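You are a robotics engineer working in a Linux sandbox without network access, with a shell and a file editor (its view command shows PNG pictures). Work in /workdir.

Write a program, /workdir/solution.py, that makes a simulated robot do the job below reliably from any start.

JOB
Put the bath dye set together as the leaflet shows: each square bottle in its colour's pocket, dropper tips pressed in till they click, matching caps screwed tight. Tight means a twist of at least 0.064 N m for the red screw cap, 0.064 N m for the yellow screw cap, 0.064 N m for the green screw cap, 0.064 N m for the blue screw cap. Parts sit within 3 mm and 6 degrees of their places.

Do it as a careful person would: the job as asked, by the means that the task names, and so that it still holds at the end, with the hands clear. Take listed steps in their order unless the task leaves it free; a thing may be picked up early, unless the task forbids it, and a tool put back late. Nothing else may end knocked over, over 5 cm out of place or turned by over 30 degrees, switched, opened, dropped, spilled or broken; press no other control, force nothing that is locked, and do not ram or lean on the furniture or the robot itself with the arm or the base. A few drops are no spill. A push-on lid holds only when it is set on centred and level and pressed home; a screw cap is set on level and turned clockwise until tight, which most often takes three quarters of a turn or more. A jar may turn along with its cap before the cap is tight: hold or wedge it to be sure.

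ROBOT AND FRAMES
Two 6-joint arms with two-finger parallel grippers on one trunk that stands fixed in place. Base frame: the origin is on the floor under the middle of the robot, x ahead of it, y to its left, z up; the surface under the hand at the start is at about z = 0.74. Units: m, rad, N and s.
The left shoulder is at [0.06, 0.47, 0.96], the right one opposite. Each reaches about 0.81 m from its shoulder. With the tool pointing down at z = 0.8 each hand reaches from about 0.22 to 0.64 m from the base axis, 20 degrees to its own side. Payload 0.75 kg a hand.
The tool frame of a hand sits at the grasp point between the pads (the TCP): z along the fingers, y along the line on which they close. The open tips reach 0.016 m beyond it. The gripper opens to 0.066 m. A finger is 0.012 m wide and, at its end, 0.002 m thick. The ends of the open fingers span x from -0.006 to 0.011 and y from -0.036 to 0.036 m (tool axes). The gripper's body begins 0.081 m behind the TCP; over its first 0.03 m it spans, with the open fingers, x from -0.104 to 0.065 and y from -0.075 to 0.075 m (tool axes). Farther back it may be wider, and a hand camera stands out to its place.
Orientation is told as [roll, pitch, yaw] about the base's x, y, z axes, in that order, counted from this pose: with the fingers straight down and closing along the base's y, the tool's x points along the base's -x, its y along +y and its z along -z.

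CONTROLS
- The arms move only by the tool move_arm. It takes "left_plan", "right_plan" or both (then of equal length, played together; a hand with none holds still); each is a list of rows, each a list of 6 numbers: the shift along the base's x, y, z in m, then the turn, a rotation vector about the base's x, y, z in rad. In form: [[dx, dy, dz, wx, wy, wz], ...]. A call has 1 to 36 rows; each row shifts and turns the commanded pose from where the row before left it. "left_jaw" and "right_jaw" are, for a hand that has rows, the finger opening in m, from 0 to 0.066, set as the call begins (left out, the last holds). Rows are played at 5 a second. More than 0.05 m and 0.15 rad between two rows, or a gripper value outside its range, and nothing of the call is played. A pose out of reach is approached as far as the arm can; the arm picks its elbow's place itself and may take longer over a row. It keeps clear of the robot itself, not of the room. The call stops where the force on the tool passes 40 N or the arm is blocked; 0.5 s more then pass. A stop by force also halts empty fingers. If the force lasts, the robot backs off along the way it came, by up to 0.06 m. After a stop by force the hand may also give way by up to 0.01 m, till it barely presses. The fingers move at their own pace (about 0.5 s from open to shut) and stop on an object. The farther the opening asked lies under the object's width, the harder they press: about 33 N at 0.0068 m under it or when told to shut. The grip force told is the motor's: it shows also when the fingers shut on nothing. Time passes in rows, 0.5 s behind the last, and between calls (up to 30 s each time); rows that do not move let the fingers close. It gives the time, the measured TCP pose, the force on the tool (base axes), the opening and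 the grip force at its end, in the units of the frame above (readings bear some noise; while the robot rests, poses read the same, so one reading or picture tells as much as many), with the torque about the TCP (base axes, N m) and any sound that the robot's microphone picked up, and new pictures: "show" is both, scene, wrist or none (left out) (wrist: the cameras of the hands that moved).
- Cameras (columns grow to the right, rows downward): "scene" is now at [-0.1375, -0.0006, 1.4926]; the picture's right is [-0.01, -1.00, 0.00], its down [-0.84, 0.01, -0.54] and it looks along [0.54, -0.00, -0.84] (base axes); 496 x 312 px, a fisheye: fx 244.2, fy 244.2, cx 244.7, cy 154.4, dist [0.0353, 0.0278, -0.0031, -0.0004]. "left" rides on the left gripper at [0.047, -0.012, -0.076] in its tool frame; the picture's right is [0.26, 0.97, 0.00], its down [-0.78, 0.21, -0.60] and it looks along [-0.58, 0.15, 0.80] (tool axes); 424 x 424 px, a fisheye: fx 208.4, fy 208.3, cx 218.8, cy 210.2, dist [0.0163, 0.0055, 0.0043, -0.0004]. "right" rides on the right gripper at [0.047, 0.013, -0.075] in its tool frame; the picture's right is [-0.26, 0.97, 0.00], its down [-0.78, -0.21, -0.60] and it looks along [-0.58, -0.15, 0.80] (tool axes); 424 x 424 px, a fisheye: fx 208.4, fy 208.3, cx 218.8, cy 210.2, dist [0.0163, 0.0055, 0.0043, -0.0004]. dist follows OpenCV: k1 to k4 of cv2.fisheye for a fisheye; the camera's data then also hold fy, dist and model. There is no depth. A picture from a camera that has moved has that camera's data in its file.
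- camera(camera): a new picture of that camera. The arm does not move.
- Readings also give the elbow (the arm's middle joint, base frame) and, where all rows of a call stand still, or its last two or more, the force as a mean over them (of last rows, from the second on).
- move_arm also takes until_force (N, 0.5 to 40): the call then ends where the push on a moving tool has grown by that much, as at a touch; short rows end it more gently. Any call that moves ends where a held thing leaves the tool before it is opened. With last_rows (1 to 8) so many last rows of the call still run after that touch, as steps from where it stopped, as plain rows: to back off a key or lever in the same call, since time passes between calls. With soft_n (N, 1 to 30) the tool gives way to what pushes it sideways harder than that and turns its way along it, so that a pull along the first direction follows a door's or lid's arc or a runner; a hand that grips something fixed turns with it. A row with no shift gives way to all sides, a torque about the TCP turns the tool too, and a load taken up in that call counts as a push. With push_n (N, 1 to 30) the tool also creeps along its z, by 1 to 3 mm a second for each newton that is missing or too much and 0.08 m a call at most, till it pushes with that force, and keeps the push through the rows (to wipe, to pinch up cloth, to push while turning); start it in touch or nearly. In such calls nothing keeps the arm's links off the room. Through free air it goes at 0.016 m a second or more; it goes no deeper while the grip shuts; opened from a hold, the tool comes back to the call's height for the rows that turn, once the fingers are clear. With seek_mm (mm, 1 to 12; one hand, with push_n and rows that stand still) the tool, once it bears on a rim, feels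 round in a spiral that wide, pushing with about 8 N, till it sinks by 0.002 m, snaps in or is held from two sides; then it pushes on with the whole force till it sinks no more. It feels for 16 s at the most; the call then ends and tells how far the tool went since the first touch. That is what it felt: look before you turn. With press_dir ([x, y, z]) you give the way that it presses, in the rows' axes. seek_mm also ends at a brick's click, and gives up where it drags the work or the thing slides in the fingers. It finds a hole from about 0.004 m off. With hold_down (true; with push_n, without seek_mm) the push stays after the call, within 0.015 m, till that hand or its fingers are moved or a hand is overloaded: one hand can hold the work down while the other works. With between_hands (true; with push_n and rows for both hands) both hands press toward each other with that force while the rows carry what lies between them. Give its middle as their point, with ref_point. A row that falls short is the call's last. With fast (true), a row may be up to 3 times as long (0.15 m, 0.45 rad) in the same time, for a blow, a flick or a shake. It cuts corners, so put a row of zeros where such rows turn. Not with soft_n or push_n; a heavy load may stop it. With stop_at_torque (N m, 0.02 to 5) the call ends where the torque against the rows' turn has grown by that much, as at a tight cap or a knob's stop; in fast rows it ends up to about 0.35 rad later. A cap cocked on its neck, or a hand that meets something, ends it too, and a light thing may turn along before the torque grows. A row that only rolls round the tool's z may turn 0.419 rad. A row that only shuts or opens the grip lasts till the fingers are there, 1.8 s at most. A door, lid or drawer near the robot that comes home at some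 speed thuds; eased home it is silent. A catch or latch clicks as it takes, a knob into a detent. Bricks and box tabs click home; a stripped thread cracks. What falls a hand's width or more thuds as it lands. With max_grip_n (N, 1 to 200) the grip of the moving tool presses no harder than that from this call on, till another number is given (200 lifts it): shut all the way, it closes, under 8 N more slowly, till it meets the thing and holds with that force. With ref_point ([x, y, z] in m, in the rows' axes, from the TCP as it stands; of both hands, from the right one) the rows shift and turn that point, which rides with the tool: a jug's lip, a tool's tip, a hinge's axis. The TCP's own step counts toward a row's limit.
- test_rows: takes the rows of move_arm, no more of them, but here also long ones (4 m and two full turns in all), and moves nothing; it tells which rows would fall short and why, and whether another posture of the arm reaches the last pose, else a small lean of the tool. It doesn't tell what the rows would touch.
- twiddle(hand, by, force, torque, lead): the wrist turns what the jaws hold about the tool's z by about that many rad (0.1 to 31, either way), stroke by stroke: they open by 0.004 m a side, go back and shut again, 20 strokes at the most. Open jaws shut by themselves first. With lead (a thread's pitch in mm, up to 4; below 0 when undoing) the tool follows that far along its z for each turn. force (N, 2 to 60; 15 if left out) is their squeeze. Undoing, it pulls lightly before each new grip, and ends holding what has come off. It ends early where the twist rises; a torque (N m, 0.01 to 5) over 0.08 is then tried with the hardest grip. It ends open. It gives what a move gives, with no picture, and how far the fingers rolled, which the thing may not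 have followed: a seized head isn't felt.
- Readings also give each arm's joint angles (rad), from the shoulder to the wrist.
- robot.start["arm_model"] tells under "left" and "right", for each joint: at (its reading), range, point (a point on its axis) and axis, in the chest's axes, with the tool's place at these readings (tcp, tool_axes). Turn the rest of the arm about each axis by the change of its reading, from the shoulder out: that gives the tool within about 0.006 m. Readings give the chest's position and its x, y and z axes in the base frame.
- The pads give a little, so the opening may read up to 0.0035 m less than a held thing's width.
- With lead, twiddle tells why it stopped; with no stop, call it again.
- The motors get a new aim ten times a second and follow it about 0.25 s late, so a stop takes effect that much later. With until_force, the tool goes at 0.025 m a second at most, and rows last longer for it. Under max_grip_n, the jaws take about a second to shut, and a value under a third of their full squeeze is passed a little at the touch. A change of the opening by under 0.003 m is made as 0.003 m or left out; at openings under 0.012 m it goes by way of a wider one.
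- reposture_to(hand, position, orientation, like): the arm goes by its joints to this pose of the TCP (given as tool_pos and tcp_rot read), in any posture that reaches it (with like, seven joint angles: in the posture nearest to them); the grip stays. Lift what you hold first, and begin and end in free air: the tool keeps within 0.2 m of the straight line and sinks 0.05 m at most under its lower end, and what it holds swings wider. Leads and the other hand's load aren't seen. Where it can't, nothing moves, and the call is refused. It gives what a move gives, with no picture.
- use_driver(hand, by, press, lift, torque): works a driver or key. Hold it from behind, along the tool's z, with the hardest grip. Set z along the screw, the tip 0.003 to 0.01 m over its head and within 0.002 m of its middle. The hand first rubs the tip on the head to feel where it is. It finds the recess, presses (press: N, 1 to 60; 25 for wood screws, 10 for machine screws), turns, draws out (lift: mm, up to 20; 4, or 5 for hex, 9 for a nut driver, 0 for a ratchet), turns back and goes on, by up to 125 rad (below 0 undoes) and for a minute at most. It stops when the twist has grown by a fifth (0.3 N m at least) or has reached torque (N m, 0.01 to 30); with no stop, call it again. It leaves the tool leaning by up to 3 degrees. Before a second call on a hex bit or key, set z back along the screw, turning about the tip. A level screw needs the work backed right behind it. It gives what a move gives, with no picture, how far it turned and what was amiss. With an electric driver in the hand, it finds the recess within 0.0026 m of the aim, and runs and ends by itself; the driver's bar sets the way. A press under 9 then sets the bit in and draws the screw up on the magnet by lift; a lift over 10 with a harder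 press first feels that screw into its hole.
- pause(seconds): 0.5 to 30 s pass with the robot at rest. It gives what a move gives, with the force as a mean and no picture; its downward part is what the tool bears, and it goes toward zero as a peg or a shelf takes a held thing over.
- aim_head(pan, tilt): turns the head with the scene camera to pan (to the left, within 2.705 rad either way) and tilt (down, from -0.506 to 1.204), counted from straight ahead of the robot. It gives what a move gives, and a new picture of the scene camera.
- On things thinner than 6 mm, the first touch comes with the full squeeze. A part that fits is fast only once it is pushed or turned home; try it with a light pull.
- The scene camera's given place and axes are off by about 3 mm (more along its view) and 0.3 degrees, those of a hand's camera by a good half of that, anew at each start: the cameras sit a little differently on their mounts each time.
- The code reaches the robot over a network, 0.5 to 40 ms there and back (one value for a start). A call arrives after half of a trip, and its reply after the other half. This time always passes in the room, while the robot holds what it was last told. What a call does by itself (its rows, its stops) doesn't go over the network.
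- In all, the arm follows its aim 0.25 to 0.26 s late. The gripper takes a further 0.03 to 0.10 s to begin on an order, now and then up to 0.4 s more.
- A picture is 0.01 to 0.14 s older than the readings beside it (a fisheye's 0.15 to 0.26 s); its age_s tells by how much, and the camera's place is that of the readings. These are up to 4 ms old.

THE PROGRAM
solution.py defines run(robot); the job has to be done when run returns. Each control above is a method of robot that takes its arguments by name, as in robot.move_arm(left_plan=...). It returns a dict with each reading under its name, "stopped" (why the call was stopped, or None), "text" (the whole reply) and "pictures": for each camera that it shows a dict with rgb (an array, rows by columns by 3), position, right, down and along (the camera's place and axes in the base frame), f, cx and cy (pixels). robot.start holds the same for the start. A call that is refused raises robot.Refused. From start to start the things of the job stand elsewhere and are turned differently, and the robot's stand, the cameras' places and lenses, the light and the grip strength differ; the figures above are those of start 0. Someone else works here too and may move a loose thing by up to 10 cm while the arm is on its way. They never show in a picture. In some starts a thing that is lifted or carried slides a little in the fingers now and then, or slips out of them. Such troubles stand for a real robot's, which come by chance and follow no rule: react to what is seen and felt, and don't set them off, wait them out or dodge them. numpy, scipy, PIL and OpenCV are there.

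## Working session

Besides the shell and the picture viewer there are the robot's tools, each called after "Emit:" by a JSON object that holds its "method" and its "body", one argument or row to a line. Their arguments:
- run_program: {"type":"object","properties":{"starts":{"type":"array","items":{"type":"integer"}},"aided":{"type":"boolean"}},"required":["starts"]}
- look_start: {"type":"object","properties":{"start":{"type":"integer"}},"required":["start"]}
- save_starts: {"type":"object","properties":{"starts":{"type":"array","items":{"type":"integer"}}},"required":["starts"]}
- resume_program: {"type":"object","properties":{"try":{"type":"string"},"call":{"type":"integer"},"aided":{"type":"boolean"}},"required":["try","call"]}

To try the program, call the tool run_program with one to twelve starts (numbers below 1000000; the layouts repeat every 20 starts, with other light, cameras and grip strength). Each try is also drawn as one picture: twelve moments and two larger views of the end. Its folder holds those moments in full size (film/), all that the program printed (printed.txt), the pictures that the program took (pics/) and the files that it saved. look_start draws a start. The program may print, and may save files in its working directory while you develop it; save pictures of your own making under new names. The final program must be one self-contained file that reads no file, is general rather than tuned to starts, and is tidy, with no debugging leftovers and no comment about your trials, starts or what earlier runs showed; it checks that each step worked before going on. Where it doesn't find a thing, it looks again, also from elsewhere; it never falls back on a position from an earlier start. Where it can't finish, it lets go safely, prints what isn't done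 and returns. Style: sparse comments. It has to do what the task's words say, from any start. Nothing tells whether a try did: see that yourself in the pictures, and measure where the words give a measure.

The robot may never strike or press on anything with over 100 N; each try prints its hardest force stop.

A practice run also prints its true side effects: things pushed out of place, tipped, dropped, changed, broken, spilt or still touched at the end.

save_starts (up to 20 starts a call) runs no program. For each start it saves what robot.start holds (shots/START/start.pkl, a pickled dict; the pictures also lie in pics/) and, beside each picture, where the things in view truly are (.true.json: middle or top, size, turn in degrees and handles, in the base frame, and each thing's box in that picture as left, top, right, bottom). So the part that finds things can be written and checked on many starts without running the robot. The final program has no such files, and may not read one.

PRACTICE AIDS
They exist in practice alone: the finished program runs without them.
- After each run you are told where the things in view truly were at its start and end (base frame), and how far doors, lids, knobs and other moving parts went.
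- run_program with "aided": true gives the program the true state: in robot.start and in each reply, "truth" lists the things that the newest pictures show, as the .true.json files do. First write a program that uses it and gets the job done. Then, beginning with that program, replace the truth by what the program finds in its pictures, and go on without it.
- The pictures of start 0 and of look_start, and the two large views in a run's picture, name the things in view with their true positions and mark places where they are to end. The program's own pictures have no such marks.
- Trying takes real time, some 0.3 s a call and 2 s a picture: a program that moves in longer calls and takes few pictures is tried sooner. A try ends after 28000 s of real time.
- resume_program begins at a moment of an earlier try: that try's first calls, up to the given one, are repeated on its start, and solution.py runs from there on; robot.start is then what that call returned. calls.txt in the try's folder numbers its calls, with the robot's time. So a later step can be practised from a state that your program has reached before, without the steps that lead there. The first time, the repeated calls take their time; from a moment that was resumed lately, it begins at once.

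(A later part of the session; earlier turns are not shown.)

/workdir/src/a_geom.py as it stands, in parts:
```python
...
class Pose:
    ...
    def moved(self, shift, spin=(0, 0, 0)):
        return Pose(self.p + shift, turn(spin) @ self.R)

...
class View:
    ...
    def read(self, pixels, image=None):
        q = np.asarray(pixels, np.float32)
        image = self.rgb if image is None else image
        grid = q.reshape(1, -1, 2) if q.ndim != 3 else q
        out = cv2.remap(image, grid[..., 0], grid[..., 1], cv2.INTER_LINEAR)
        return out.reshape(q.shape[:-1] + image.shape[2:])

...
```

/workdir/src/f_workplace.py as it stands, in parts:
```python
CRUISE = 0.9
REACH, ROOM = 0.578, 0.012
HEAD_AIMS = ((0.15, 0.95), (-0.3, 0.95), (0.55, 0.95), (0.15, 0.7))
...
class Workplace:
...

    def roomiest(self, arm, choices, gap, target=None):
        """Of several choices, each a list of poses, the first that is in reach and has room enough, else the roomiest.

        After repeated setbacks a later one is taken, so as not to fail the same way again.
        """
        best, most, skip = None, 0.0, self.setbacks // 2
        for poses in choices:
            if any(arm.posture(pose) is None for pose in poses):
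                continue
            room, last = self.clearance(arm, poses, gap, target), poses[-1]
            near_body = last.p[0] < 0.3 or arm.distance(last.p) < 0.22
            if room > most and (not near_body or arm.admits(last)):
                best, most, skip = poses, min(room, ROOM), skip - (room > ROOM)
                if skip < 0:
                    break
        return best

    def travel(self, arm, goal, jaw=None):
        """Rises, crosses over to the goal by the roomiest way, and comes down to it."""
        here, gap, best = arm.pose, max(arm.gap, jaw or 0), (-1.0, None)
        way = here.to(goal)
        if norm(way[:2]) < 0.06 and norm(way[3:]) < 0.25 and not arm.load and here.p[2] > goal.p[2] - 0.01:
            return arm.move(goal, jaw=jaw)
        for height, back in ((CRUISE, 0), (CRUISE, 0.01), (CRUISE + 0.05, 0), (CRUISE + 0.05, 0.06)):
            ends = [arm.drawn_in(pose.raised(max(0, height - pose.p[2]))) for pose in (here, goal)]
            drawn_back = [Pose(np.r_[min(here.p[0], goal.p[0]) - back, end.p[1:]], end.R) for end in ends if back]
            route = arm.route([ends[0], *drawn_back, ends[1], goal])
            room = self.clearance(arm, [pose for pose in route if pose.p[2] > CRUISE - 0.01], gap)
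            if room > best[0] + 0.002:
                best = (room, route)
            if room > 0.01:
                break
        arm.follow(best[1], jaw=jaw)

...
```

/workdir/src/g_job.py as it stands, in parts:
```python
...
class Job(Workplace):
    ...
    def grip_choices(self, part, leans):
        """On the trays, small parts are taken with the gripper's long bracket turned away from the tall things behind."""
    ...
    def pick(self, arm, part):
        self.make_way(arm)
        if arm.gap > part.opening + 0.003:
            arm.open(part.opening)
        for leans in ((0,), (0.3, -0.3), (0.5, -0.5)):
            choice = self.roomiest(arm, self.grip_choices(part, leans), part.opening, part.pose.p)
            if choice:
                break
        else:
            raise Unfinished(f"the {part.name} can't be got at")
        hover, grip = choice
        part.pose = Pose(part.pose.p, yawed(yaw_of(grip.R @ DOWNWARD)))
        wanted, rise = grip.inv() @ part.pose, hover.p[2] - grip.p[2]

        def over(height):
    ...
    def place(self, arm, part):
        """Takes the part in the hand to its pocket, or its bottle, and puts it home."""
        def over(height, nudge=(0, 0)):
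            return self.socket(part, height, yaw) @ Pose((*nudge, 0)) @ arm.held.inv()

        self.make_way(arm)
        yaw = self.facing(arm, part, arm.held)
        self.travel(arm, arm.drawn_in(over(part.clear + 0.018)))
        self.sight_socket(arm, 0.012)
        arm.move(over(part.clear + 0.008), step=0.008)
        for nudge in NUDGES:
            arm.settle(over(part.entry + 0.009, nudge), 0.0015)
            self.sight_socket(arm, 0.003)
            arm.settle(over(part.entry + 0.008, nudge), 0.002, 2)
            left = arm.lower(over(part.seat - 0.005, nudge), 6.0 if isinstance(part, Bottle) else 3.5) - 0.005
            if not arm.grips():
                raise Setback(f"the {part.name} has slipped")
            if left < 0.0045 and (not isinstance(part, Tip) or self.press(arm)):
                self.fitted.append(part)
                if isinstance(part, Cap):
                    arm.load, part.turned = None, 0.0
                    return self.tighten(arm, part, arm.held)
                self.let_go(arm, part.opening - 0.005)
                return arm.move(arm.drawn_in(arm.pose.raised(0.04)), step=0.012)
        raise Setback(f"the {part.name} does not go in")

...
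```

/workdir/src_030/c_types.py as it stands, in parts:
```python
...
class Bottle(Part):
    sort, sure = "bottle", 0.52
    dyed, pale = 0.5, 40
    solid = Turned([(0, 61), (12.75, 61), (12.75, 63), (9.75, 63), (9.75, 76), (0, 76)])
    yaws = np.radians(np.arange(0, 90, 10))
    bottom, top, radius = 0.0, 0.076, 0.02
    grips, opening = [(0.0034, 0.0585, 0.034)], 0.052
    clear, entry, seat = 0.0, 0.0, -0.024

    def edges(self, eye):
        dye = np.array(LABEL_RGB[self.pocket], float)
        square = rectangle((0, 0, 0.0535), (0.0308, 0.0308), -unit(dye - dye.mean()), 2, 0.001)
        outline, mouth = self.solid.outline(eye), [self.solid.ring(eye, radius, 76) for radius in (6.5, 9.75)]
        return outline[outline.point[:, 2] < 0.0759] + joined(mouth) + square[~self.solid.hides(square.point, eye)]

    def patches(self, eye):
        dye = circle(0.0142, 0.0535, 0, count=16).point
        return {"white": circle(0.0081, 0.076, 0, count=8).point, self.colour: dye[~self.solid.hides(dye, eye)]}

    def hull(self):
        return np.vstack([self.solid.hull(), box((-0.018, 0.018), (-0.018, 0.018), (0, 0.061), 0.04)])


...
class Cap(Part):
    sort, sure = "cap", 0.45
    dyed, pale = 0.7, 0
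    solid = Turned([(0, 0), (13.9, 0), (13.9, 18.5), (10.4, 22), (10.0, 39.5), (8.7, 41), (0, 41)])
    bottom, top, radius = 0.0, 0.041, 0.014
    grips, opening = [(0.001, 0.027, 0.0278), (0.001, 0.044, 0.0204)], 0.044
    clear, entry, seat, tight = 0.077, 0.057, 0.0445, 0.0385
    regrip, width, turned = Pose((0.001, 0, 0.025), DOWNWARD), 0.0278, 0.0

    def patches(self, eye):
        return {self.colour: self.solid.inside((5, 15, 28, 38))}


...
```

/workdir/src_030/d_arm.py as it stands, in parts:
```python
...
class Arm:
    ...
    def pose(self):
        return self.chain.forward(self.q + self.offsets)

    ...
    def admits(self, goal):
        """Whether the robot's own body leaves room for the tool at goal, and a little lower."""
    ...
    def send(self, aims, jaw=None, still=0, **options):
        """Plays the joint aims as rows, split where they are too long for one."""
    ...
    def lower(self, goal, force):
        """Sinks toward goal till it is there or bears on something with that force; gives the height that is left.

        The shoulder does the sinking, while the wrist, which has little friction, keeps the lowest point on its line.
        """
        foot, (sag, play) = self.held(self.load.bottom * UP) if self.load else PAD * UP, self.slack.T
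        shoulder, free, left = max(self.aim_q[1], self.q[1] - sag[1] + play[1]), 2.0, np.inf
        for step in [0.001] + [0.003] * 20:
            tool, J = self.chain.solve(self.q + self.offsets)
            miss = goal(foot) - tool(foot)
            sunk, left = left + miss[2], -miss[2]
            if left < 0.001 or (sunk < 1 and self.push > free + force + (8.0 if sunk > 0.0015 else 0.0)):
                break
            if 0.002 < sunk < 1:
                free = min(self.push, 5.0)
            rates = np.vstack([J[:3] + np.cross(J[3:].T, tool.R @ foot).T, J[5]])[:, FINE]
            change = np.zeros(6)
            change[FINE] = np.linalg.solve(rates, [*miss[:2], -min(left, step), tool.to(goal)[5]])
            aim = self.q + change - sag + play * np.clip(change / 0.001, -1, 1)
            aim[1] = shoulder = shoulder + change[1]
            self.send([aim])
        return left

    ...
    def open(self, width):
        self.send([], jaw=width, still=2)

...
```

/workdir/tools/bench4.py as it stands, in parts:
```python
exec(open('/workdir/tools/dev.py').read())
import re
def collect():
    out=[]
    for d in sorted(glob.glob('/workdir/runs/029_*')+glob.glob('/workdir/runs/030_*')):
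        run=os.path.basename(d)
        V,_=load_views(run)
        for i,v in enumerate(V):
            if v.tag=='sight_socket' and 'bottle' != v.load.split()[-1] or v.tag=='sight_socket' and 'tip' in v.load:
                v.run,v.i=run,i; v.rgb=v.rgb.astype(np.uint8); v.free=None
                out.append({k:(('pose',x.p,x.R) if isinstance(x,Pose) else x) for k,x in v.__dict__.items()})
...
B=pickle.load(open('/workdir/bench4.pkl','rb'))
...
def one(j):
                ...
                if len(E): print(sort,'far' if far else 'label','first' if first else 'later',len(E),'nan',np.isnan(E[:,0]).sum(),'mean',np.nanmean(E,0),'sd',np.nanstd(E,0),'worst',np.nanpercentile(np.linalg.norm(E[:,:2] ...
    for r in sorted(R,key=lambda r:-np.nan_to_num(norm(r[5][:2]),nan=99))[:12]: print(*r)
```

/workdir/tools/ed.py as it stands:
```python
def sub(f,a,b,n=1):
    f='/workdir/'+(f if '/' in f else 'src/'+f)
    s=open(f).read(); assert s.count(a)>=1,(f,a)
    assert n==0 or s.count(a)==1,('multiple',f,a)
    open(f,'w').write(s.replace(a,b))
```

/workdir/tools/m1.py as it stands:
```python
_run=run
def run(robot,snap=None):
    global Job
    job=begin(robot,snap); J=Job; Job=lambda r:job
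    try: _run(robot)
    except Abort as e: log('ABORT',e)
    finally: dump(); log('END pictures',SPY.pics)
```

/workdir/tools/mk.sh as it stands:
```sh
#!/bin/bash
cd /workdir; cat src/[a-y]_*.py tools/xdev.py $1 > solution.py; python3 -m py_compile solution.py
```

```bash
cd /workdir && cat > tools/k50.py <<'EOF'
exec(open('/workdir/tools/bench4.py').read().split("if __name__")[0])
for j in range(len(B)):
    if B[j]['run']=='030_start13' and 'tip' in B[j]['load']:
        r=one(j)
        if r: print(B[j]['call'],B[j]['load'][-13:],*r[1:])
EOF
python3 tools/k50.py; grep -nE "lowered|Trying|== |snap" runs/030_start13/printed.txt | sed -n 20,80p | cut -c1-190
```

```text
276 he red bottle 40 dropper tip True -0.047577313339566274 [-0.53  0.24  1.52] [0.37 0.26] 0 [ 3.61  0.   20.3 ] [-0.29  0.02]
280 he red bottle 41 dropper tip False -0.046717338511333195 [-0.82 -0.28  0.94] [0.29 0.39] 0 [ 4.   -0.03 20.08] [-0.15 -0.03]
336 yellow bottle 47 dropper tip True -0.04712335385971517 [-0.64  0.33  0.84] [0.47 0.68] 0 [ 2.95 -0.04 16.17] [-0.06  0.07]
340 yellow bottle 48 dropper tip False -0.04703419218072724 [-1.55 -0.01  0.32] [0.27 0.68] 0 [ 3.49 -0.18 15.86] [-0.08  0.03]
400  green bottle 54 dropper tip True -0.047524014530593295 [-1.22  0.82  1.01] [-0.17  0.3 ] 0 [ 4.13 -0.17 18.86] [-0.1   0.09]
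404  green bottle 55 dropper tip False -0.04659876771913024 [-1.04  0.37  1.61] [-0.08  0.22] 0 [ 4.37 -0.19 18.37] [-0.16  0.02]
436 e blue bottle 58 dropper tip True 0.04451632339374395 [-3.31 -0.1   4.56] [-0.67 -0.52] 0 [ 3.8   0.34 16.93] [-0.17  0.16]
439 e blue bottle 59 dropper tip False 0.044682376706271565 [-0.67  1.3   3.74] [0. 0.] 0 [ 3.63  0.46 17.19] [-0.96  0.56]
464 e blue bottle 60 dropper tip False 0.04465775736034083 [-0.49  0.62  2.94] [0. 0.] 0 [ 3.3   0.47 17.7 ] [-0.97  0.44]
475 e blue bottle 61 dropper tip False 0.04432213334770979 [ 0.8  -0.16  2.64] [0. 0.] 0 [ 3.19  0.45 17.93] [-0.95  0.66]
489 e blue bottle 62 dropper tip False 0.0443407976080597 [1.32 0.67 3.09] [0. 0.] 0 [ 3.16  0.45 18.03] [-0.89  0.9 ]
500 e blue bottle 63 dropper tip False 0.04464471583617513 [-0.99  0.09  5.  ] [-0.16  0.5 ] 0 [ 3.21  0.44 17.97] [-0.58  0.69]
503 e blue bottle 64 dropper tip False 0.044680815546235764 [-1.13  0.83  4.31] [-0.25 -0.38] 0 [ 3.19  0.43 18.02] [-0.73  0.97]
510 e blue bottle 65 dropper tip False 0.04415246342811169 [-0.71  0.71  3.71] [-0.61 -0.06] 0 [ 3.28  0.34 17.95] [-0.71  1.08]
522 e blue bottle 66 dropper tip False 0.04435950078535483 [0.26 0.57 4.99] [-0.43 -0.46] 0 [ 3.13  0.38 18.04] [-0.67  0.96]
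533 e blue bottle 67 dropper tip False 0.0441975655046315 [-0.42  0.99  4.39] [-0.54 -0.41] 0 [ 3.42  0.38 17.85] [-0.68  1.08]
545 e blue bottle 68 dropper tip False -0.044539026997629294 [-2.87 -0.91  4.94] [-0.08  0.42] 0 [ 3.29  0.56 17.64] [-0.54  0.43]
550 e blue bottle 69 dropper tip False -0.04443049733033483 [-3.09 -0.53  3.74] [0.07 0.36] 0 [ 3.15  0.63 17.7 ] [-0.36  0.25]
228:[202 273.4] == place right blue bottle [360.98 -10.16 739.99] yaw 0.1
256:[225 294.4]    lowered left 3.9 right p [436.87 -22.23 808.19] err [1.64 1.26 3.91] [-0.05  0.55  0.01] F [-3.1, -4.6, 8.8] Mz -0.02 gap 33.1 g 33.6
265:[231 302.1] == pick right dropper tip of the red bottle [ 524.74 -186.28  754.8 ] yaw 0.0
279:[243 319.6]    lowered left -0.6 right p [ 520.82 -186.18  777.68] err [-0.22 -0.78 -0.62] [-0.87  0.17 -0.04] F [-5.2, -3.8, 1.2] Mz 0.01 gap 32.0 g 0.1
281:[245 322.6] == put_down right dropper tip of the red bottle [ 524.43 -185.4   759.3 ] yaw -180.0
291:[254 336.7]    lowered left 9.3 right p [362.85 -14.56 769.75] err [1.01 1.79 9.28] [0.15 0.05 0.09] F [0.3, 2.9, 9.5] Mz -0.04 gap 11.6 g 33.4
294:[257 340.0] == pick left dropper tip of the red bottle [358.99 -14.17 750.8 ] yaw 0.0
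308:[271 359.5]    lowered left 0.4 left p [363.71 -19.38 770.86] err [ 0.28 -0.35  0.39] [-0.21  0.32  0.03] F [-3.5, 5.1, 0.6] Mz 0.0 gap 32.1 g 0.0
310:[273 362.5] == place left dropper tip of the red bottle [360.04 -19.03 751.47] yaw -0.0
333:[287 374.7]    lowered left 6.6 left p [441.17 155.19 850.31] err [ 0.45 -0.49  6.55] [ 1.11  0.56 -0.25] F [-2.1, 1.8, 6.0] Mz 0.0 gap 11.6 g 33.5
335:[289 376.2] move_arm TEXT heard: snap
339:[292 379.5] == pick right dropper tip of the yellow bottle [ 523.31 -242.07  754.8 ] yaw 0.0
351:[303 396.5]    lowered left 1.0 right p [ 520.35 -241.45  778.94] err [1.3  0.17 0.98] [ 0.08 -0.35  0.03] F [-2.8, -2.5, 2.1] Mz -0.01 gap 32.4 g 0.1
353:[305 399.6] == put_down right dropper tip of the yellow bottle [ 522.45 -241.62  758.96] yaw -180.0
362:[314 413.6]    lowered left 9.4 right p [361.71 -14.25 771.54] err [1.55 1.99 9.38] [ 0.1   0.1  -0.02] F [-2.1, -1.8, 6.0] Mz 0.03 gap 11.6 g 32.9
365:[317 416.9] == pick left dropper tip of the yellow bottle [359.52 -13.97 750.8 ] yaw 0.0
379:[331 435.4]    lowered left -3.8 left p [362.79 -17.38 766.75] err [-0.82  1.18 -3.8 ] [ 0.04  0.1  -0.07] F [0.4, -0.9, 2.5] Mz 0.0 gap 32.4 g 0.0
381:[333 438.5] == place left dropper tip of the yellow bottle [360.21 -18.56 751.54] yaw -0.0
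404:[347 450.6]    lowered left 6.4 left p [440.71  92.29 845.9 ] err [ 0.92 -1.53  6.41] [0.5  0.33 0.01] F [0.1, -1.0, 10.4] Mz -0.01 gap 11.6 g 32.9
407:[350 452.7] move_arm TEXT heard: snap
411:[353 456.1] == pick right dropper tip of the green bottle [ 521.83 -298.76  754.8 ] yaw 0.0
424:[365 474.1]    lowered left -0.1 right p [ 516.23 -297.91  778.01] err [-0.92 -0.35 -0.12] [-0.88  0.82  0.07] F [-5.3, -2.6, 1.1] Mz 0.0 gap 32.4 g 0.0
426:[367 477.1] == put_down right dropper tip of the green bottle [ 520.55 -297.56  759.13] yaw -180.0
436:[377 491.8]    lowered left 10.7 right p [364.08 -14.66 772.79] err [ 1.    1.63 10.68] [0.38 0.05 0.04] F [-0.9, -0.9, 6.9] Mz -0.02 gap 11.4 g 33.0
439:[380 495.2] == pick left dropper tip of the green bottle [358.99 -14.24 750.8 ] yaw 0.0
454:[395 514.5]    lowered left 0.4 left p [362.31 -19.99 770.95] err [ 0.38 -0.05  0.39] [0.43 0.24 0.03] F [-4.1, 8.5, 1.4] Mz 0.0 gap 32.4 g 0.0
456:[397 517.6] == place left dropper tip of the green bottle [358.54 -19.94 751.56] yaw 0.0
483:[415 532.8]    lowered left 7.1 left p [440.18  30.94 849.26] err [ 0.54 -1.24  7.03] [1.09 1.13 0.19] F [-1.4, 0.9, 5.0] Mz 0.01 gap 11.4 g 32.9
485:[417 534.2] move_arm TEXT heard: snap
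489:[420 537.5] == pick right dropper tip of the blue bottle [ 518.21 -354.    754.8 ] yaw 0.0
500:[431 555.3]    lowered left 0.9 right p [ 513.53 -355.11  779.2 ] err [-1.23 -0.76  0.88] [0.23 0.31 0.12] F [-5.5, -2.1, 0.7] Mz 0.0 gap 32.4 g 0.0
502:[433 558.5] == place right dropper tip of the blue bottle [ 518.16 -354.35  759.31] yaw 180.0
539:[460 581.6]    lowered left 58.8 right p [436.7  -25.67 912.88] err [ 2.14  1.57 69.74] [-0.    1.15 -0.11] F [-2.9, -1.8, 0.9] Mz 0.04 gap 11.3 g 33.1
557:[472 591.6]    lowered left 10.2 right p [436.09 -27.97 851.06] err [ 1.26  0.63 10.27] [-0.76  1.1  -0.12] F [1.9, 2.1, 7.6] Mz -0.03 gap 11.3 g 33.1
577:[486 602.1]    lowered left 10.4 right p [433.84 -28.02 850.87] err [ 0.71  0.73 10.42] [-0.07  0.19 -0.26] F [1.1, 0.1, 7.1] Mz -0.04 gap 11.3 g 33.1
593:[495 609.0]    lowered left 9.7 right p [436.57 -27.75 850.9 ] err [0.11 0.8  9.74] [ 0.22 -0.09 -0.07] F [2.0, 2.6, 10.3] Mz -0.01 gap 11.3 g 33.1
594:Trying again: the dropper tip of the blue bottle does not go in.
596:[497 611.3] == place right dropper tip of the blue bottle [ 518.16 -354.35  759.31] yaw 180.0
616:[507 619.5]    lowered left 10.4 right p [435.51 -27.83 850.98] err [ 0.8   1.2  10.42] [ 0.51 -0.44 -0.23] F [1.3, 0.4, 8.7] Mz 0.0 gap 11.3 g 33.7
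634:[518 627.6]    lowered left 10.2 right p [435.38 -27.73 850.94] err [ 0.82  1.23 10.19] [ 0.18  0.22 -0.05] F [-4.4, -4.4, 7.3] Mz 0.0 gap 11.3 g 33.0
651:[529 636.1]    lowered left 10.4 right p [434.23 -28.3  850.82] err [ 1.    0.58 10.35] [ 0.62 -0.05 -0.15] F [0.9, 0.8, 7.9] Mz 0.03 gap 11.3 g 33.0
668:[540 644.4]    lowered left 10.5 right p [436.68 -28.14 851.02] err [ 0.77  0.61 10.51] [ 0.01  0.3  -0.09] F [-0.3, 1.4, 5.5] Mz 0.0 gap 11.3 g 33.0
669:Trying again: the dropper tip of the blue bottle does not go in.
671:[542 646.6] == place right dropper tip of the blue bottle [ 518.16 -354.35  759.31] yaw 180.0
690:[554 661.4] move_arm TEXT heard: snap
692:[554 661.4]    lowered left 7.8 right p [437.14 -27.77 849.62] err [-1.62  0.32  7.83] [ 0.96 -0.19  0.05] F [2.7, 3.7, 17.2] Mz 0.01 gap 11.3 g 33.6
695:[557 664.8] == pick right red cap [ 458.83 -237.97  744.  ] yaw 0.0
707:[567 678.0]    lowered left 0.4 right p [ 458.05 -236.01  771.6 ] err [-0.65 -0.5   0.36] [-0.26  0.39 -0.15] F [-2.5, -1.1, 1.7] Mz 0.02 gap 44.3 g 0.1
709:[569 681.1] == put_down right red cap [ 459.44 -236.18  744.25] yaw 137.5
718:[577 693.3]    lowered left 9.6 right p [360.2  -15.65 768.49] err [0.48 0.49 9.58] [-0.2  -0.04  0.13] F [-0.9, -2.9, 9.4] Mz 0.02 gap 26.4 g 32.8
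721:[580 696.6] == pick left red cap [358.5 -15.6 740. ] yaw 0.0
734:[593 714.7]    lowered left -1.3 left p [358.91 -19.13 766.86] err [-0.62  1.58 -1.32] [ 0.2   0.45 -0.07] F [-2.2, 1.8, 2.0] Mz -0.02 gap 44.4 g 0.0
736:[595 717.8] == place left red cap [358.54 -20.71 741.18] yaw -0.0
760:[610 731.3]    lowered left 6.1 left p [436.77 155.42 846.05] err [-0.03 -0.21  6.05] [ 0.98  1.05 -0.24] F [-3.6, 4.8, 4.5] Mz 0.05 gap 26.2 g 32.9
761:[610 731.3] == screw
804:[660 813.5] == pick right yellow cap [ 455.22 -359.14  744.  ] yaw 0.0
817:[672 830.6]    lowered left 0.2 right p [ 454.6  -356.74  771.5 ] err [ 0.65 -0.    0.24] [0.15 0.3  0.02] F [-3.6, -0.1, 0.9] Mz 0.03 gap 44.4 g 0.0
819:[674 833.6] == put_down right yellow cap [ 454.69 -357.41  744.27] yaw 137.5
827:[681 845.5]    lowered left 9.9 right p [360.09 -15.55 768.38] err [0.9  0.59 9.9 ] [ 0.3   0.01 -0.01] F [-5.1, -6.7, 6.2] Mz 0.02 gap 26.4 g 32.7
830:[684 848.8] == pick left yellow cap [358.9  -15.26 740.  ] yaw 0.0
843:[697 867.0]    lowered left -2.0 left p [359.5  -18.21 766.14] err [-0.47  0.88 -2.02] [0.16 0.11 0.05] F [-3.6, 7.0, 0.5] Mz 0.0 gap 43.7 g 0.0
```

```bash
cd /workdir && for k in "bottle" "dropper" "cap"; do echo "== $k"; for d in runs/028_* runs/029_* runs/030_*; do awk -v k="$k" '/== place/{on=0; s=$0; sub(/.*== place (left|right) /,"",s); if (k=="dropper") on=(s ~ /^dropper/); else if (k=="bottle") on=(s !~ /^dropper/ && s ~ /bottle/); else on=(s ~ /cap/)} /== (pick|put_down|slide)/{on=0} on&&/lowered left/{printf "%.1f ", $5-5}' $d/printed.txt; done | tr ' ' '\n' | sort -n | tr '\n' ' '; echo; done
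```

```text
== bottle
-1.1 -0.9 -0.2 -0.2 -0.1 0.0 0.1 0.1 0.1 0.2 0.2 0.2 0.2 0.2 0.2 0.3 0.3 0.3 0.3 0.4 0.4 0.4 0.4 0.4 0.5 0.5 0.5 0.5 0.5 0.5 0.6 0.6 0.6 0.6 0.6 0.6 0.6 0.7 0.7 0.8 0.8 0.8 0.8 0.8 0.8 0.8 0.8 0.9 0.9 0.9 0.9 0.9 0.9 1.0 1.0 1.0 1.0 1.0 1.0 1.0 1.1 1.1 1.1 1.1 1.1 1.1 1.2 1.2 1.2 1.2 1.2 1.2 1.2 1.2 1.2 1.2 1.3 1.3 1.4 1.4 1.4 1.5 1.5 1.5 1.5 1.5 1.6 1.8 2.0 2.1 2.2 2.2 2.3 2.4 5.3 6.3 20.3 20.7 20.9 21.6 21.6 21.7 22.3 22.9 
== dropper
-6.1 -2.8 -1.4 -1.2 -0.6 -0.6 -0.4 -0.3 -0.2 0.0 0.2 0.4 0.4 0.5 0.5 0.6 0.6 0.6 0.7 0.7 0.7 0.8 0.8 0.8 0.8 0.8 0.9 0.9 0.9 1.0 1.0 1.1 1.4 1.4 1.4 1.4 1.5 1.5 1.6 1.6 1.6 1.6 1.7 1.7 1.7 1.7 1.7 1.8 1.8 1.8 1.8 1.9 1.9 2.0 2.0 2.0 2.0 2.1 2.1 2.1 2.1 2.1 2.1 2.1 2.2 2.2 2.2 2.2 2.2 2.3 2.3 2.3 2.4 2.4 2.5 2.7 2.7 2.7 2.7 2.7 2.7 2.8 2.8 2.8 2.9 2.9 2.9 3.1 3.1 4.7 5.2 5.2 5.2 5.4 5.4 5.4 5.5 8.2 53.8 
== cap
-1.1 -0.8 -0.7 -0.5 -0.5 -0.5 -0.3 -0.2 -0.1 -0.1 0.0 0.1 0.1 0.1 0.1 0.2 0.2 0.3 0.3 0.4 0.4 0.4 0.5 0.5 0.5 0.6 0.6 0.6 0.6 0.6 0.7 0.7 0.8 0.8 0.8 0.9 0.9 0.9 0.9 0.9 1.0 1.0 1.0 1.0 1.0 1.0 1.1 1.1 1.1 1.1 1.1 1.1 1.2 1.2 1.2 1.3 1.3 1.3 1.3 1.3 1.4 1.4 1.4 1.5 1.5 1.5 1.5 1.6 1.7 1.7 1.7 1.8 1.9 2.0 2.2 2.4 2.6 2.8 
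```

```bash
cd /workdir && python3 - <<'EOF'
exec(open('tools/ed.py').read())
sub('tools/bench4.py',"import re\n","""import re
GL=eval(os.environ.get('GL','{}'))
_fe=fit_edges
import inspect
def fit_edges(*a,**k):
    c=inspect.stack(0)[1].function
    if c=='<listcomp>': c='sight_load'
    return _fe(*a,**{**k,**GL.get(c,{})})
""")
sub('tools/bench4.py',"[:12]: print(*r)","[:int(os.environ.get('N',0))]: print(*r)")
EOF
for g in "{'sight_load':{'glare':1.0}}" "{'sight_load':{'glare':1.0},'sight_socket':{'glare':1.0}}" "{'sight_stand':{'glare':0.25}}"; do echo $g; GL=$g python3 tools/bench4.py; done
```

```text
{'sight_load':{'glare':1.0}}
dropper tip label first 40 nan 0 mean [-1.28  0.07  1.32] sd [0.64 0.46 0.7 ] worst [2.1 2.7]
dropper tip label later 41 nan 0 mean [-1.51  0.19  1.86] sd [0.78 0.47 0.81] worst [2.6  3.22]
dropper tip far first 21 nan 0 mean [-0.35 -0.04  0.89] sd [0.93 0.38 1.2 ] worst [1.13 3.43]
dropper tip far later 29 nan 0 mean [-0.28  0.08  1.63] sd [0.79 0.66 1.74] worst [1.74 2.21]
cap label first 38 nan 0 mean [ 0.19 -0.14  0.31] sd [0.91 0.46 0.62] worst [1.4  3.01]
cap label later 40 nan 0 mean [ 0.14 -0.08  0.49] sd [0.76 0.42 0.63] worst [1.26 1.77]
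cap far first 19 nan 0 mean [ 0.49 -0.02  0.79] sd [0.75 0.45 0.67] worst [1.4  2.49]
cap far later 19 nan 0 mean [0.9  0.02 0.77] sd [0.73 0.59 0.82] worst [2.01 2.34]
{'sight_load':{'glare':1.0},'sight_socket':{'glare':1.0}}
dropper tip label first 40 nan 0 mean [-1.24  0.1   1.32] sd [0.64 0.45 0.7 ] worst [2.16 2.67]
dropper tip label later 41 nan 0 mean [-1.49  0.23  1.86] sd [0.79 0.47 0.81] worst [2.56 3.37]
dropper tip far first 21 nan 0 mean [-0.25 -0.02  0.89] sd [0.92 0.39 1.2 ] worst [1.22 3.37]
dropper tip far later 29 nan 0 mean [-0.21  0.08  1.63] sd [0.74 0.68 1.74] worst [1.53 2.15]
cap label first 38 nan 0 mean [ 0.3  -0.08  0.31] sd [0.83 0.45 0.62] worst [1.26 2.82]
cap label later 40 nan 0 mean [ 0.21 -0.12  0.49] sd [0.64 0.39 0.63] worst [1.14 1.75]
cap far first 19 nan 0 mean [ 0.68 -0.02  0.79] sd [0.75 0.45 0.67] worst [1.5  2.36]
cap far later 19 nan 0 mean [0.9  0.12 0.78] sd [0.66 0.48 0.82] worst [1.96 2.27]
{'sight_stand':{'glare':0.25}}
dropper tip label first 40 nan 0 mean [-1.14  0.06  1.1 ] sd [0.65 0.48 0.71] worst [1.98 2.35]
dropper tip label later 41 nan 0 mean [-1.37  0.19  1.62] sd [0.77 0.46 0.74] worst [2.5  2.86]
dropper tip far first 21 nan 0 mean [-0.38  0.1   0.69] sd [0.69 0.48 1.04] worst [1.34 1.58]
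dropper tip far later 29 nan 0 mean [-0.4   0.32  1.55] sd [0.87 0.92 1.9 ] worst [2.17 2.39]
cap label first 38 nan 0 mean [ 0.45 -0.14  0.02] sd [0.95 0.48 0.62] worst [1.58 3.09]
cap label later 40 nan 0 mean [ 0.21 -0.12  0.27] sd [0.77 0.46 0.64] worst [1.23 2.18]
cap far first 19 nan 0 mean [ 0.33 -0.02  0.54] sd [1.02 0.42 0.82] worst [1.72 3.05]
cap far later 19 nan 0 mean [0.51 0.13 0.88] sd [1.21 0.76 0.83] worst [2.18 3.61]
```

```bash
cd /workdir && python3 - <<'EOF'
exec(open('tools/ed.py').read())
sub('g_job.py',"if left < 0.0045 and (not","if left < 0.0065 and (not")
sub('c_types.py',"clear, entry, seat = 0.0, 0.0, -0.024","clear, entry, seat = 0.008, 0.0, -0.024")
sub('c_types.py',"(0.001, 0.044, 0.0204)","(0.001, 0.044, 0.0235)")
sub('f_workplace.py',"REACH, ROOM = 0.578, 0.012","REACH, ROOM = 0.578, 0.01")
sub('f_workplace.py',"""        for height, back in ((CRUISE, 0), (CRUISE, 0.01), (CRUISE + 0.05, 0), (CRUISE + 0.05, 0.06)):
""","""        low = CRUISE + (0.028 if arm.load else 0.0)
        for height, back in ((low, 0), (low, 0.01), (CRUISE + 0.05, 0), (CRUISE + 0.05, 0.06)):
""")
sub('f_workplace.py',"def roomiest(self, arm, choices, gap, target=None):","def roomiest(self, arm, choices, gap, target=None, leeway=0.007):")
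sub('f_workplace.py',"(not near_body or arm.admits(last))","(not near_body or arm.admits(last.moved((-leeway, 0, 0))))")
sub('g_job.py',"""        for leans in ((0,), (0.3, -0.3), (0.5, -0.5)):
            choice = self.roomiest(arm, self.grip_choices(part, leans), part.opening, part.pose.p)
""","""        for leeway, leans in itertools.product((0.007, 0.0), ((0,), (0.3, -0.3), (0.5, -0.5))):
            choice = self.roomiest(arm, self.grip_choices(part, leans), part.opening, part.pose.p, leeway)
""")
sub('d_arm.py',"""        shoulder, free, left = max(self.aim_q[1], self.q[1] - sag[1] + play[1]), 2.0, np.inf
""","""        aim, free, left = self.q - sag, 2.0, np.inf
        shoulder = max(self.aim_q[1], aim[1] + play[1])
""")
sub('d_arm.py',"""            aim = self.q + change - sag + play * np.clip(change / 0.001, -1, 1)
            aim[1] = shoulder = shoulder + change[1]
            self.send([aim])
""","""            shoulder += change[1]
            wrist = self.q + change - sag + play * np.clip(change / 0.001, -1, 1)
            self.send([np.r_[aim[0], shoulder, aim[2], wrist[3:]]])
""")
EOF
grep -n "Trying\|== \|not admitted\|TEXT" runs/030_start8/printed.txt | cut -c1-200 | tail -50; sed -n 503,540p runs/030_start13/printed.txt | cut -c1-220
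```

```text
567:[507 583.1] == pick right red cap [ 228.26 -152.93  744.  ] yaw 0.0
568:[511 583.1]    not admitted [ 195.08 -122.53  834.  ] yaw -42.5
576:[519 590.7] move_arm TEXT right hand out of reach, approached as far as the arm can: row 3 (row 3: the arm would meet the robot's body; short by 0.005 m and 0.0 rad)
577:Trying again: the right arm was stopped: it cannot get there.
580:[524 597.6] == pick right red cap [ 226.64 -153.71  743.74] yaw 137.5
582:[527 598.7]    not admitted [ 225.9  -153.03  770.74] yaw -42.5
583:[528 598.7]    not admitted [ 225.9  -154.38  770.74] yaw 42.5
584:[529 598.7]    not admitted [ 226.64 -152.71  770.74] yaw -90.0
585:[530 598.7]    not admitted [ 226.64 -154.71  770.74] yaw 90.0
586:[532 598.7]    not admitted [ 181.64 -153.71  833.74] yaw -0.0
600:Trying again: the fingers missed the red cap.
603:[548 621.9] == pick right red cap [ 226.68 -153.63  744.96] yaw -180.0
604:[550 621.9]    not admitted [ 225.95 -152.95  771.96] yaw -42.5
612:[561 631.3] move_arm TEXT right hand out of reach, approached as far as the arm can: row 3 (row 3: the arm would meet the robot's body; short by 0.004 m and 0.0 rad)
613:Trying again: the right arm was stopped: it cannot get there.
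616:[566 637.7] == pick right red cap [ 226.86 -152.06  745.08] yaw 89.9
618:[570 638.8]    not admitted [ 226.13 -151.38  772.08] yaw -42.5
619:[571 638.8]    not admitted [ 226.13 -152.73  772.08] yaw 42.5
620:[572 638.8]    not admitted [ 226.87 -151.06  772.08] yaw -90.0
621:[573 638.8]    not admitted [ 226.87 -153.06  772.08] yaw 90.0
622:[576 638.8]    not admitted [ 182.32 -145.71  835.08] yaw -8.1
637:Trying again: the fingers missed the red cap.
640:[594 661.8] == pick right red cap [ 226.73 -151.83  744.82] yaw 171.9
641:[597 661.8]    not admitted [ 225.99 -151.16  771.82] yaw -42.5
656:[617 682.7] == put_down right red cap [ 227.5  -150.6   743.64] yaw -89.9
669:[632 697.7] == pick left red cap [260.26 -29.61 740.  ] yaw 22.9
683:[650 716.7] == place left red cap [265.37 -28.98 742.78] yaw 22.9
709:[666 731.5] == screw
758:[722 820.3] == pick right yellow cap [ 224.65 -274.11  744.  ] yaw 0.0
759:[725 823.8]    not admitted [ 225.65 -274.11  771.  ] yaw 180.0
760:[726 823.8]    not admitted [ 223.91 -273.44  771.  ] yaw -42.5
761:[727 823.8]    not admitted [ 224.65 -273.11  771.  ] yaw -90.0
769:[736 833.6] move_arm TEXT right hand out of reach, approached as far as the arm can: row 3 (row 3: the arm would meet the robot's body; short by 0.005 m and 0.0 rad)
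770:Trying again: the right arm was stopped: it cannot get there.
773:[741 840.7] == pick right yellow cap [ 222.96 -273.46  745.79] yaw -90.0
775:[744 841.8]    not admitted [ 222.23 -272.79  772.79] yaw -42.5
776:[745 841.8]    not admitted [ 222.97 -272.46  772.79] yaw -90.0
777:[746 841.8]    not admitted [ 222.97 -274.46  772.79] yaw 90.0
778:[748 841.8]    not admitted [ 177.96 -273.46  835.79] yaw -0.0
793:Trying again: the fingers missed the yellow cap.
796:[765 866.2] == pick right yellow cap [ 223.53 -273.82  746.46] yaw 180.0
797:[767 866.2]    not admitted [ 222.79 -273.14  773.46] yaw -42.5
805:[779 880.9] move_arm TEXT right hand out of reach, approached as far as the arm can: row 4 (row 4: the arm would meet the robot's body; short by 0.007 m and 0.0 rad)
806:Trying again: the right arm was stopped: it cannot get there.
809:[784 888.3] == pick right yellow cap [ 222.57 -272.78  746.16] yaw -89.9
811:[787 889.4]    not admitted [ 221.83 -272.11  773.16] yaw -42.5
812:[788 889.4]    not admitted [ 222.57 -271.78  773.16] yaw -90.0
813:[789 889.4]    not admitted [ 222.57 -273.78  773.16] yaw 90.0
814:[792 889.4]    not admitted [ 178.02 -266.43  836.16] yaw -8.1
828:Trying again: the fingers missed the yellow cap.
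[436 563.5]    v58 fit sight_load 9/41 at [435.14 -31.41 849.95] moved [0.02 0.08 0.35] [-0.   -0.01  0.  ]
[436 563.5]    v58 fit sight_load 32/40 at [434.19 -31.79 852.6 ] moved [-0.93 -0.31  3.  ] [ 0.01 -0.    0.  ]
[436 563.5]       held [ 3.81  0.33 16.87] [ 0.01  0.   -0.  ] | [([0.427, -0.037, 0.854], 1)]
[436 563.5]    v58 fit sight_stand 203/232 at [430.97  65.71 776.42] moved [3.19 2.67 2.37] [ 0.52  0.87 -0.19]
[436 563.5]    v58 fit sight_socket 63/218 at [436.74 -26.72 751.45] moved [-0.3   0.41  0.  ] [-0.01 -0.02 -0.11]
[436 563.5]       off centre [0. 0.]
[437 564.8]    settled right p [435.94 -28.19 862.04] err [ 0.8  -0.38 -2.32] [-0.16 -0.07  0.25] F [-4.8, -6.0, -0.7] Mz 0.03 gap 11.4 g 33.1
[439 565.8]    v59 fit sight_load 32/40 at [439.48 -28.83 844.61] moved [-0.18 -0.12 -0.32] [0.   0.03 0.  ]
[439 565.8]    v59 fit sight_load 19/41 at [440.25 -28.68 842.49] moved [ 0.59  0.03 -2.45] [0.   0.01 0.  ]
[439 565.8]       held [ 3.63  0.46 17.2 ] [ 0.01 -0.02 -0.  ] | [([0.433, -0.034, 0.846], 1)]
[439 565.8]    v59 fit sight_stand 147/172 at [430.76  65.86 776.93] moved [-0.21  0.15  0.5 ] [-0.08 -0.   -0.1 ]
[439 565.8]    v59 fit sight_socket 72/160 at [436.68 -26.54 752.09] moved [ 0.01  0.5  -0.01] [-0.    0.01  0.34]
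[439 565.8]       off centre [0. 0.]
[439 565.8]    settled right p [436.16 -28.48 861.87] err [ 1.24 -1.07 -2.46] [0.04 0.08 0.23] F [-0.5, -0.1, 1.8] Mz -0.05 gap 11.4 g 33.2
[439 565.8]       start foot err [ 1.56 -1.21 18.73] sag [ 1.13 37.31 -6.22 -5.62  1.95 -2.39] play [ 2.63 22.44  7.23  2.54  4.01  2.71]
[440 567.0]       step foot err [-0.47  0.77 15.27] [ 0.21  0.79 -0.16] F [-1.7, -1.7, 1.2] q-aim [  1.59  25.05 -19.2   -5.54  10.67  -1.92]
[441 567.7]       step foot err [ 1.01  1.44 16.27] [ 0.21  0.61 -0.13] F [-6.9, -8.9, -0.5] q-aim [  0.84  27.4  -24.14  -1.55  16.11   2.54]
[442 568.4]       step foot err [ 0.53  0.86 16.74] [ 0.04  0.74 -0.23] F [-4.8, -4.3, 0.6] q-aim [ 1.22 22.71 -8.66 -3.03 -1.26  4.42]
[443 569.1]       step foot err [ 0.39  0.6  18.32] [-0.08  0.79 -0.21] F [1.5, 2.0, 2.1] q-aim [  1.22  18.65 -13.6   -3.61   4.87   4.19]
[444 569.8]       step foot err [ 0.39  0.6  18.12] [-0.08  0.79 -0.21] F [-1.4, -1.8, 0.8] q-aim [ 1.13 13.57 -5.69 -4.09 -0.15  3.92]
[445 570.5]       step foot err [-0.17  0.6  14.05] [-0.47  1.31 -0.16] F [-5.3, -6.2, -0.2] q-aim [  0.96  27.58 -29.91  -1.81  16.15   3.22]
[446 571.2]       step foot err [ 0.44  1.04 15.37] [-0.36  1.31 -0.15] F [-4.0, -4.1, 0.4] q-aim [  0.34  25.3  -16.2    0.46  12.97   2.17]
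[447 571.9]       step foot err [ 0.37  1.36 17.75] [-0.47  1.42 -0.09] F [-7.4, -8.3, -0.9] q-aim [  1.49  27.17 -27.86  -1.31  13.56   2.75]
[448 572.7]       step foot err [-0.7   0.16 18.79] [-0.87  1.71 -0.1 ] F [-6.3, -6.6, -1.2] q-aim [  1.44  25.21 -15.78  -1.06  10.18   2.72]
[449 573.5]       step foot err [ 1.21  1.83 20.85] [-0.47  1.31 -0.11] F [-0.7, 0.4, 1.6] q-aim [  0.82  22.53 -17.99  -1.07   9.72   2.13]
[450 574.2]       step foot err [-0.22  0.52 21.46] [-1.04  1.94 -0.07] F [-7.3, -8.5, -1.3] q-aim [  0.81  31.94 -36.59   0.02  21.71   1.95]
[451 575.0]       step foot err [ 1.61  2.24 26.71] [-0.7   1.48  0.01] F [0.7, 1.1, 1.6] q-aim [  1.56  31.46 -33.06  -3.07  20.04   1.01]
[452 575.7]       step foot err [-0.01  0.23 25.94] [-1.16  1.89 -0.19] F [-4.6, -6.4, -1.1] q-aim [ 0.84 24.33  0.36 -1.63 -5.37 -0.44]
[453 576.4]       step foot err [ 1.38  1.82 27.98] [-0.87  1.72 -0.22] F [-6.1, -7.9, -0.6] q-aim [  0.74  29.85 -34.11  -2.08  19.37   4.37]
[454 577.3]       step foot err [ 1.19  0.86 32.24] [-1.1   1.89 -0.2 ] F [-6.2, -8.1, -1.3] q-aim [  0.46  31.85 -34.56  -3.64  16.67   3.76]
[455 578.0]       step foot err [ 0.89  1.73 38.08] [-0.88  1.88 -0.1 ] F [-7.1, -7.2, -0.2] q-aim [  1.53  30.51 -33.39  -7.09  14.43   3.24]
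[456 578.7]       step foot err [ 0.54  1.22 42.45] [-1.    1.99 -0.03] F [-6.7, -7.7, -1.2] q-aim [  1.    33.6  -37.22  -0.9   17.56   1.56]
[457 579.5]       step foot err [ 1.19  1.37 48.96] [-0.89  1.91  0.08] F [-4.6, -3.8, -0.2] q-aim [  0.39  49.41 -69.87  -0.98  35.12  -1.25]
[458 580.2]       step foot err [ 1.41  1.5  56.89] [-0.62  1.69 -0.19] F [1.0, 1.7, 0.6] q-aim [  0.92  53.62 -52.03  -5.38  22.29  -1.09]
[459 580.9]       step foot err [ 0.06 -0.14 58.85] [-0.9   1.97 -0.16] F [-1.5, -1.4, -0.5] q-aim [ 0.83 42.53 -0.93 -6.41 -1.47  2.88]
[460 581.6]       step foot err [ 1.57  1.56 69.68] [-0.    1.15 -0.11] F [-2.9, -1.8, 0.9] q-aim [  1.29  26.75 -22.19  -8.17  13.49   2.52]
[460 581.6]    lowered left 58.8 right p [436.7  -25.67 912.88] err [ 2.14  1.57 69.74] [-0.    1.15 -0.11] F [-2.9, -1.8, 0.9] Mz 0.04 gap 11.3 g 33.1
[462 584.7]    settled right p [434.52 -27.09 862.54] err [-0.42  0.33 -2.79] [-0.19  0.22  0.09] F [2.7, 3.2, -2.4] Mz -0.01 gap 11.3 g 33.0
```

```bash
cd /workdir && tools/mk.sh tools/m1.py && rm -rf src_031 && cp -r src src_031
```

```text
(no output)
```

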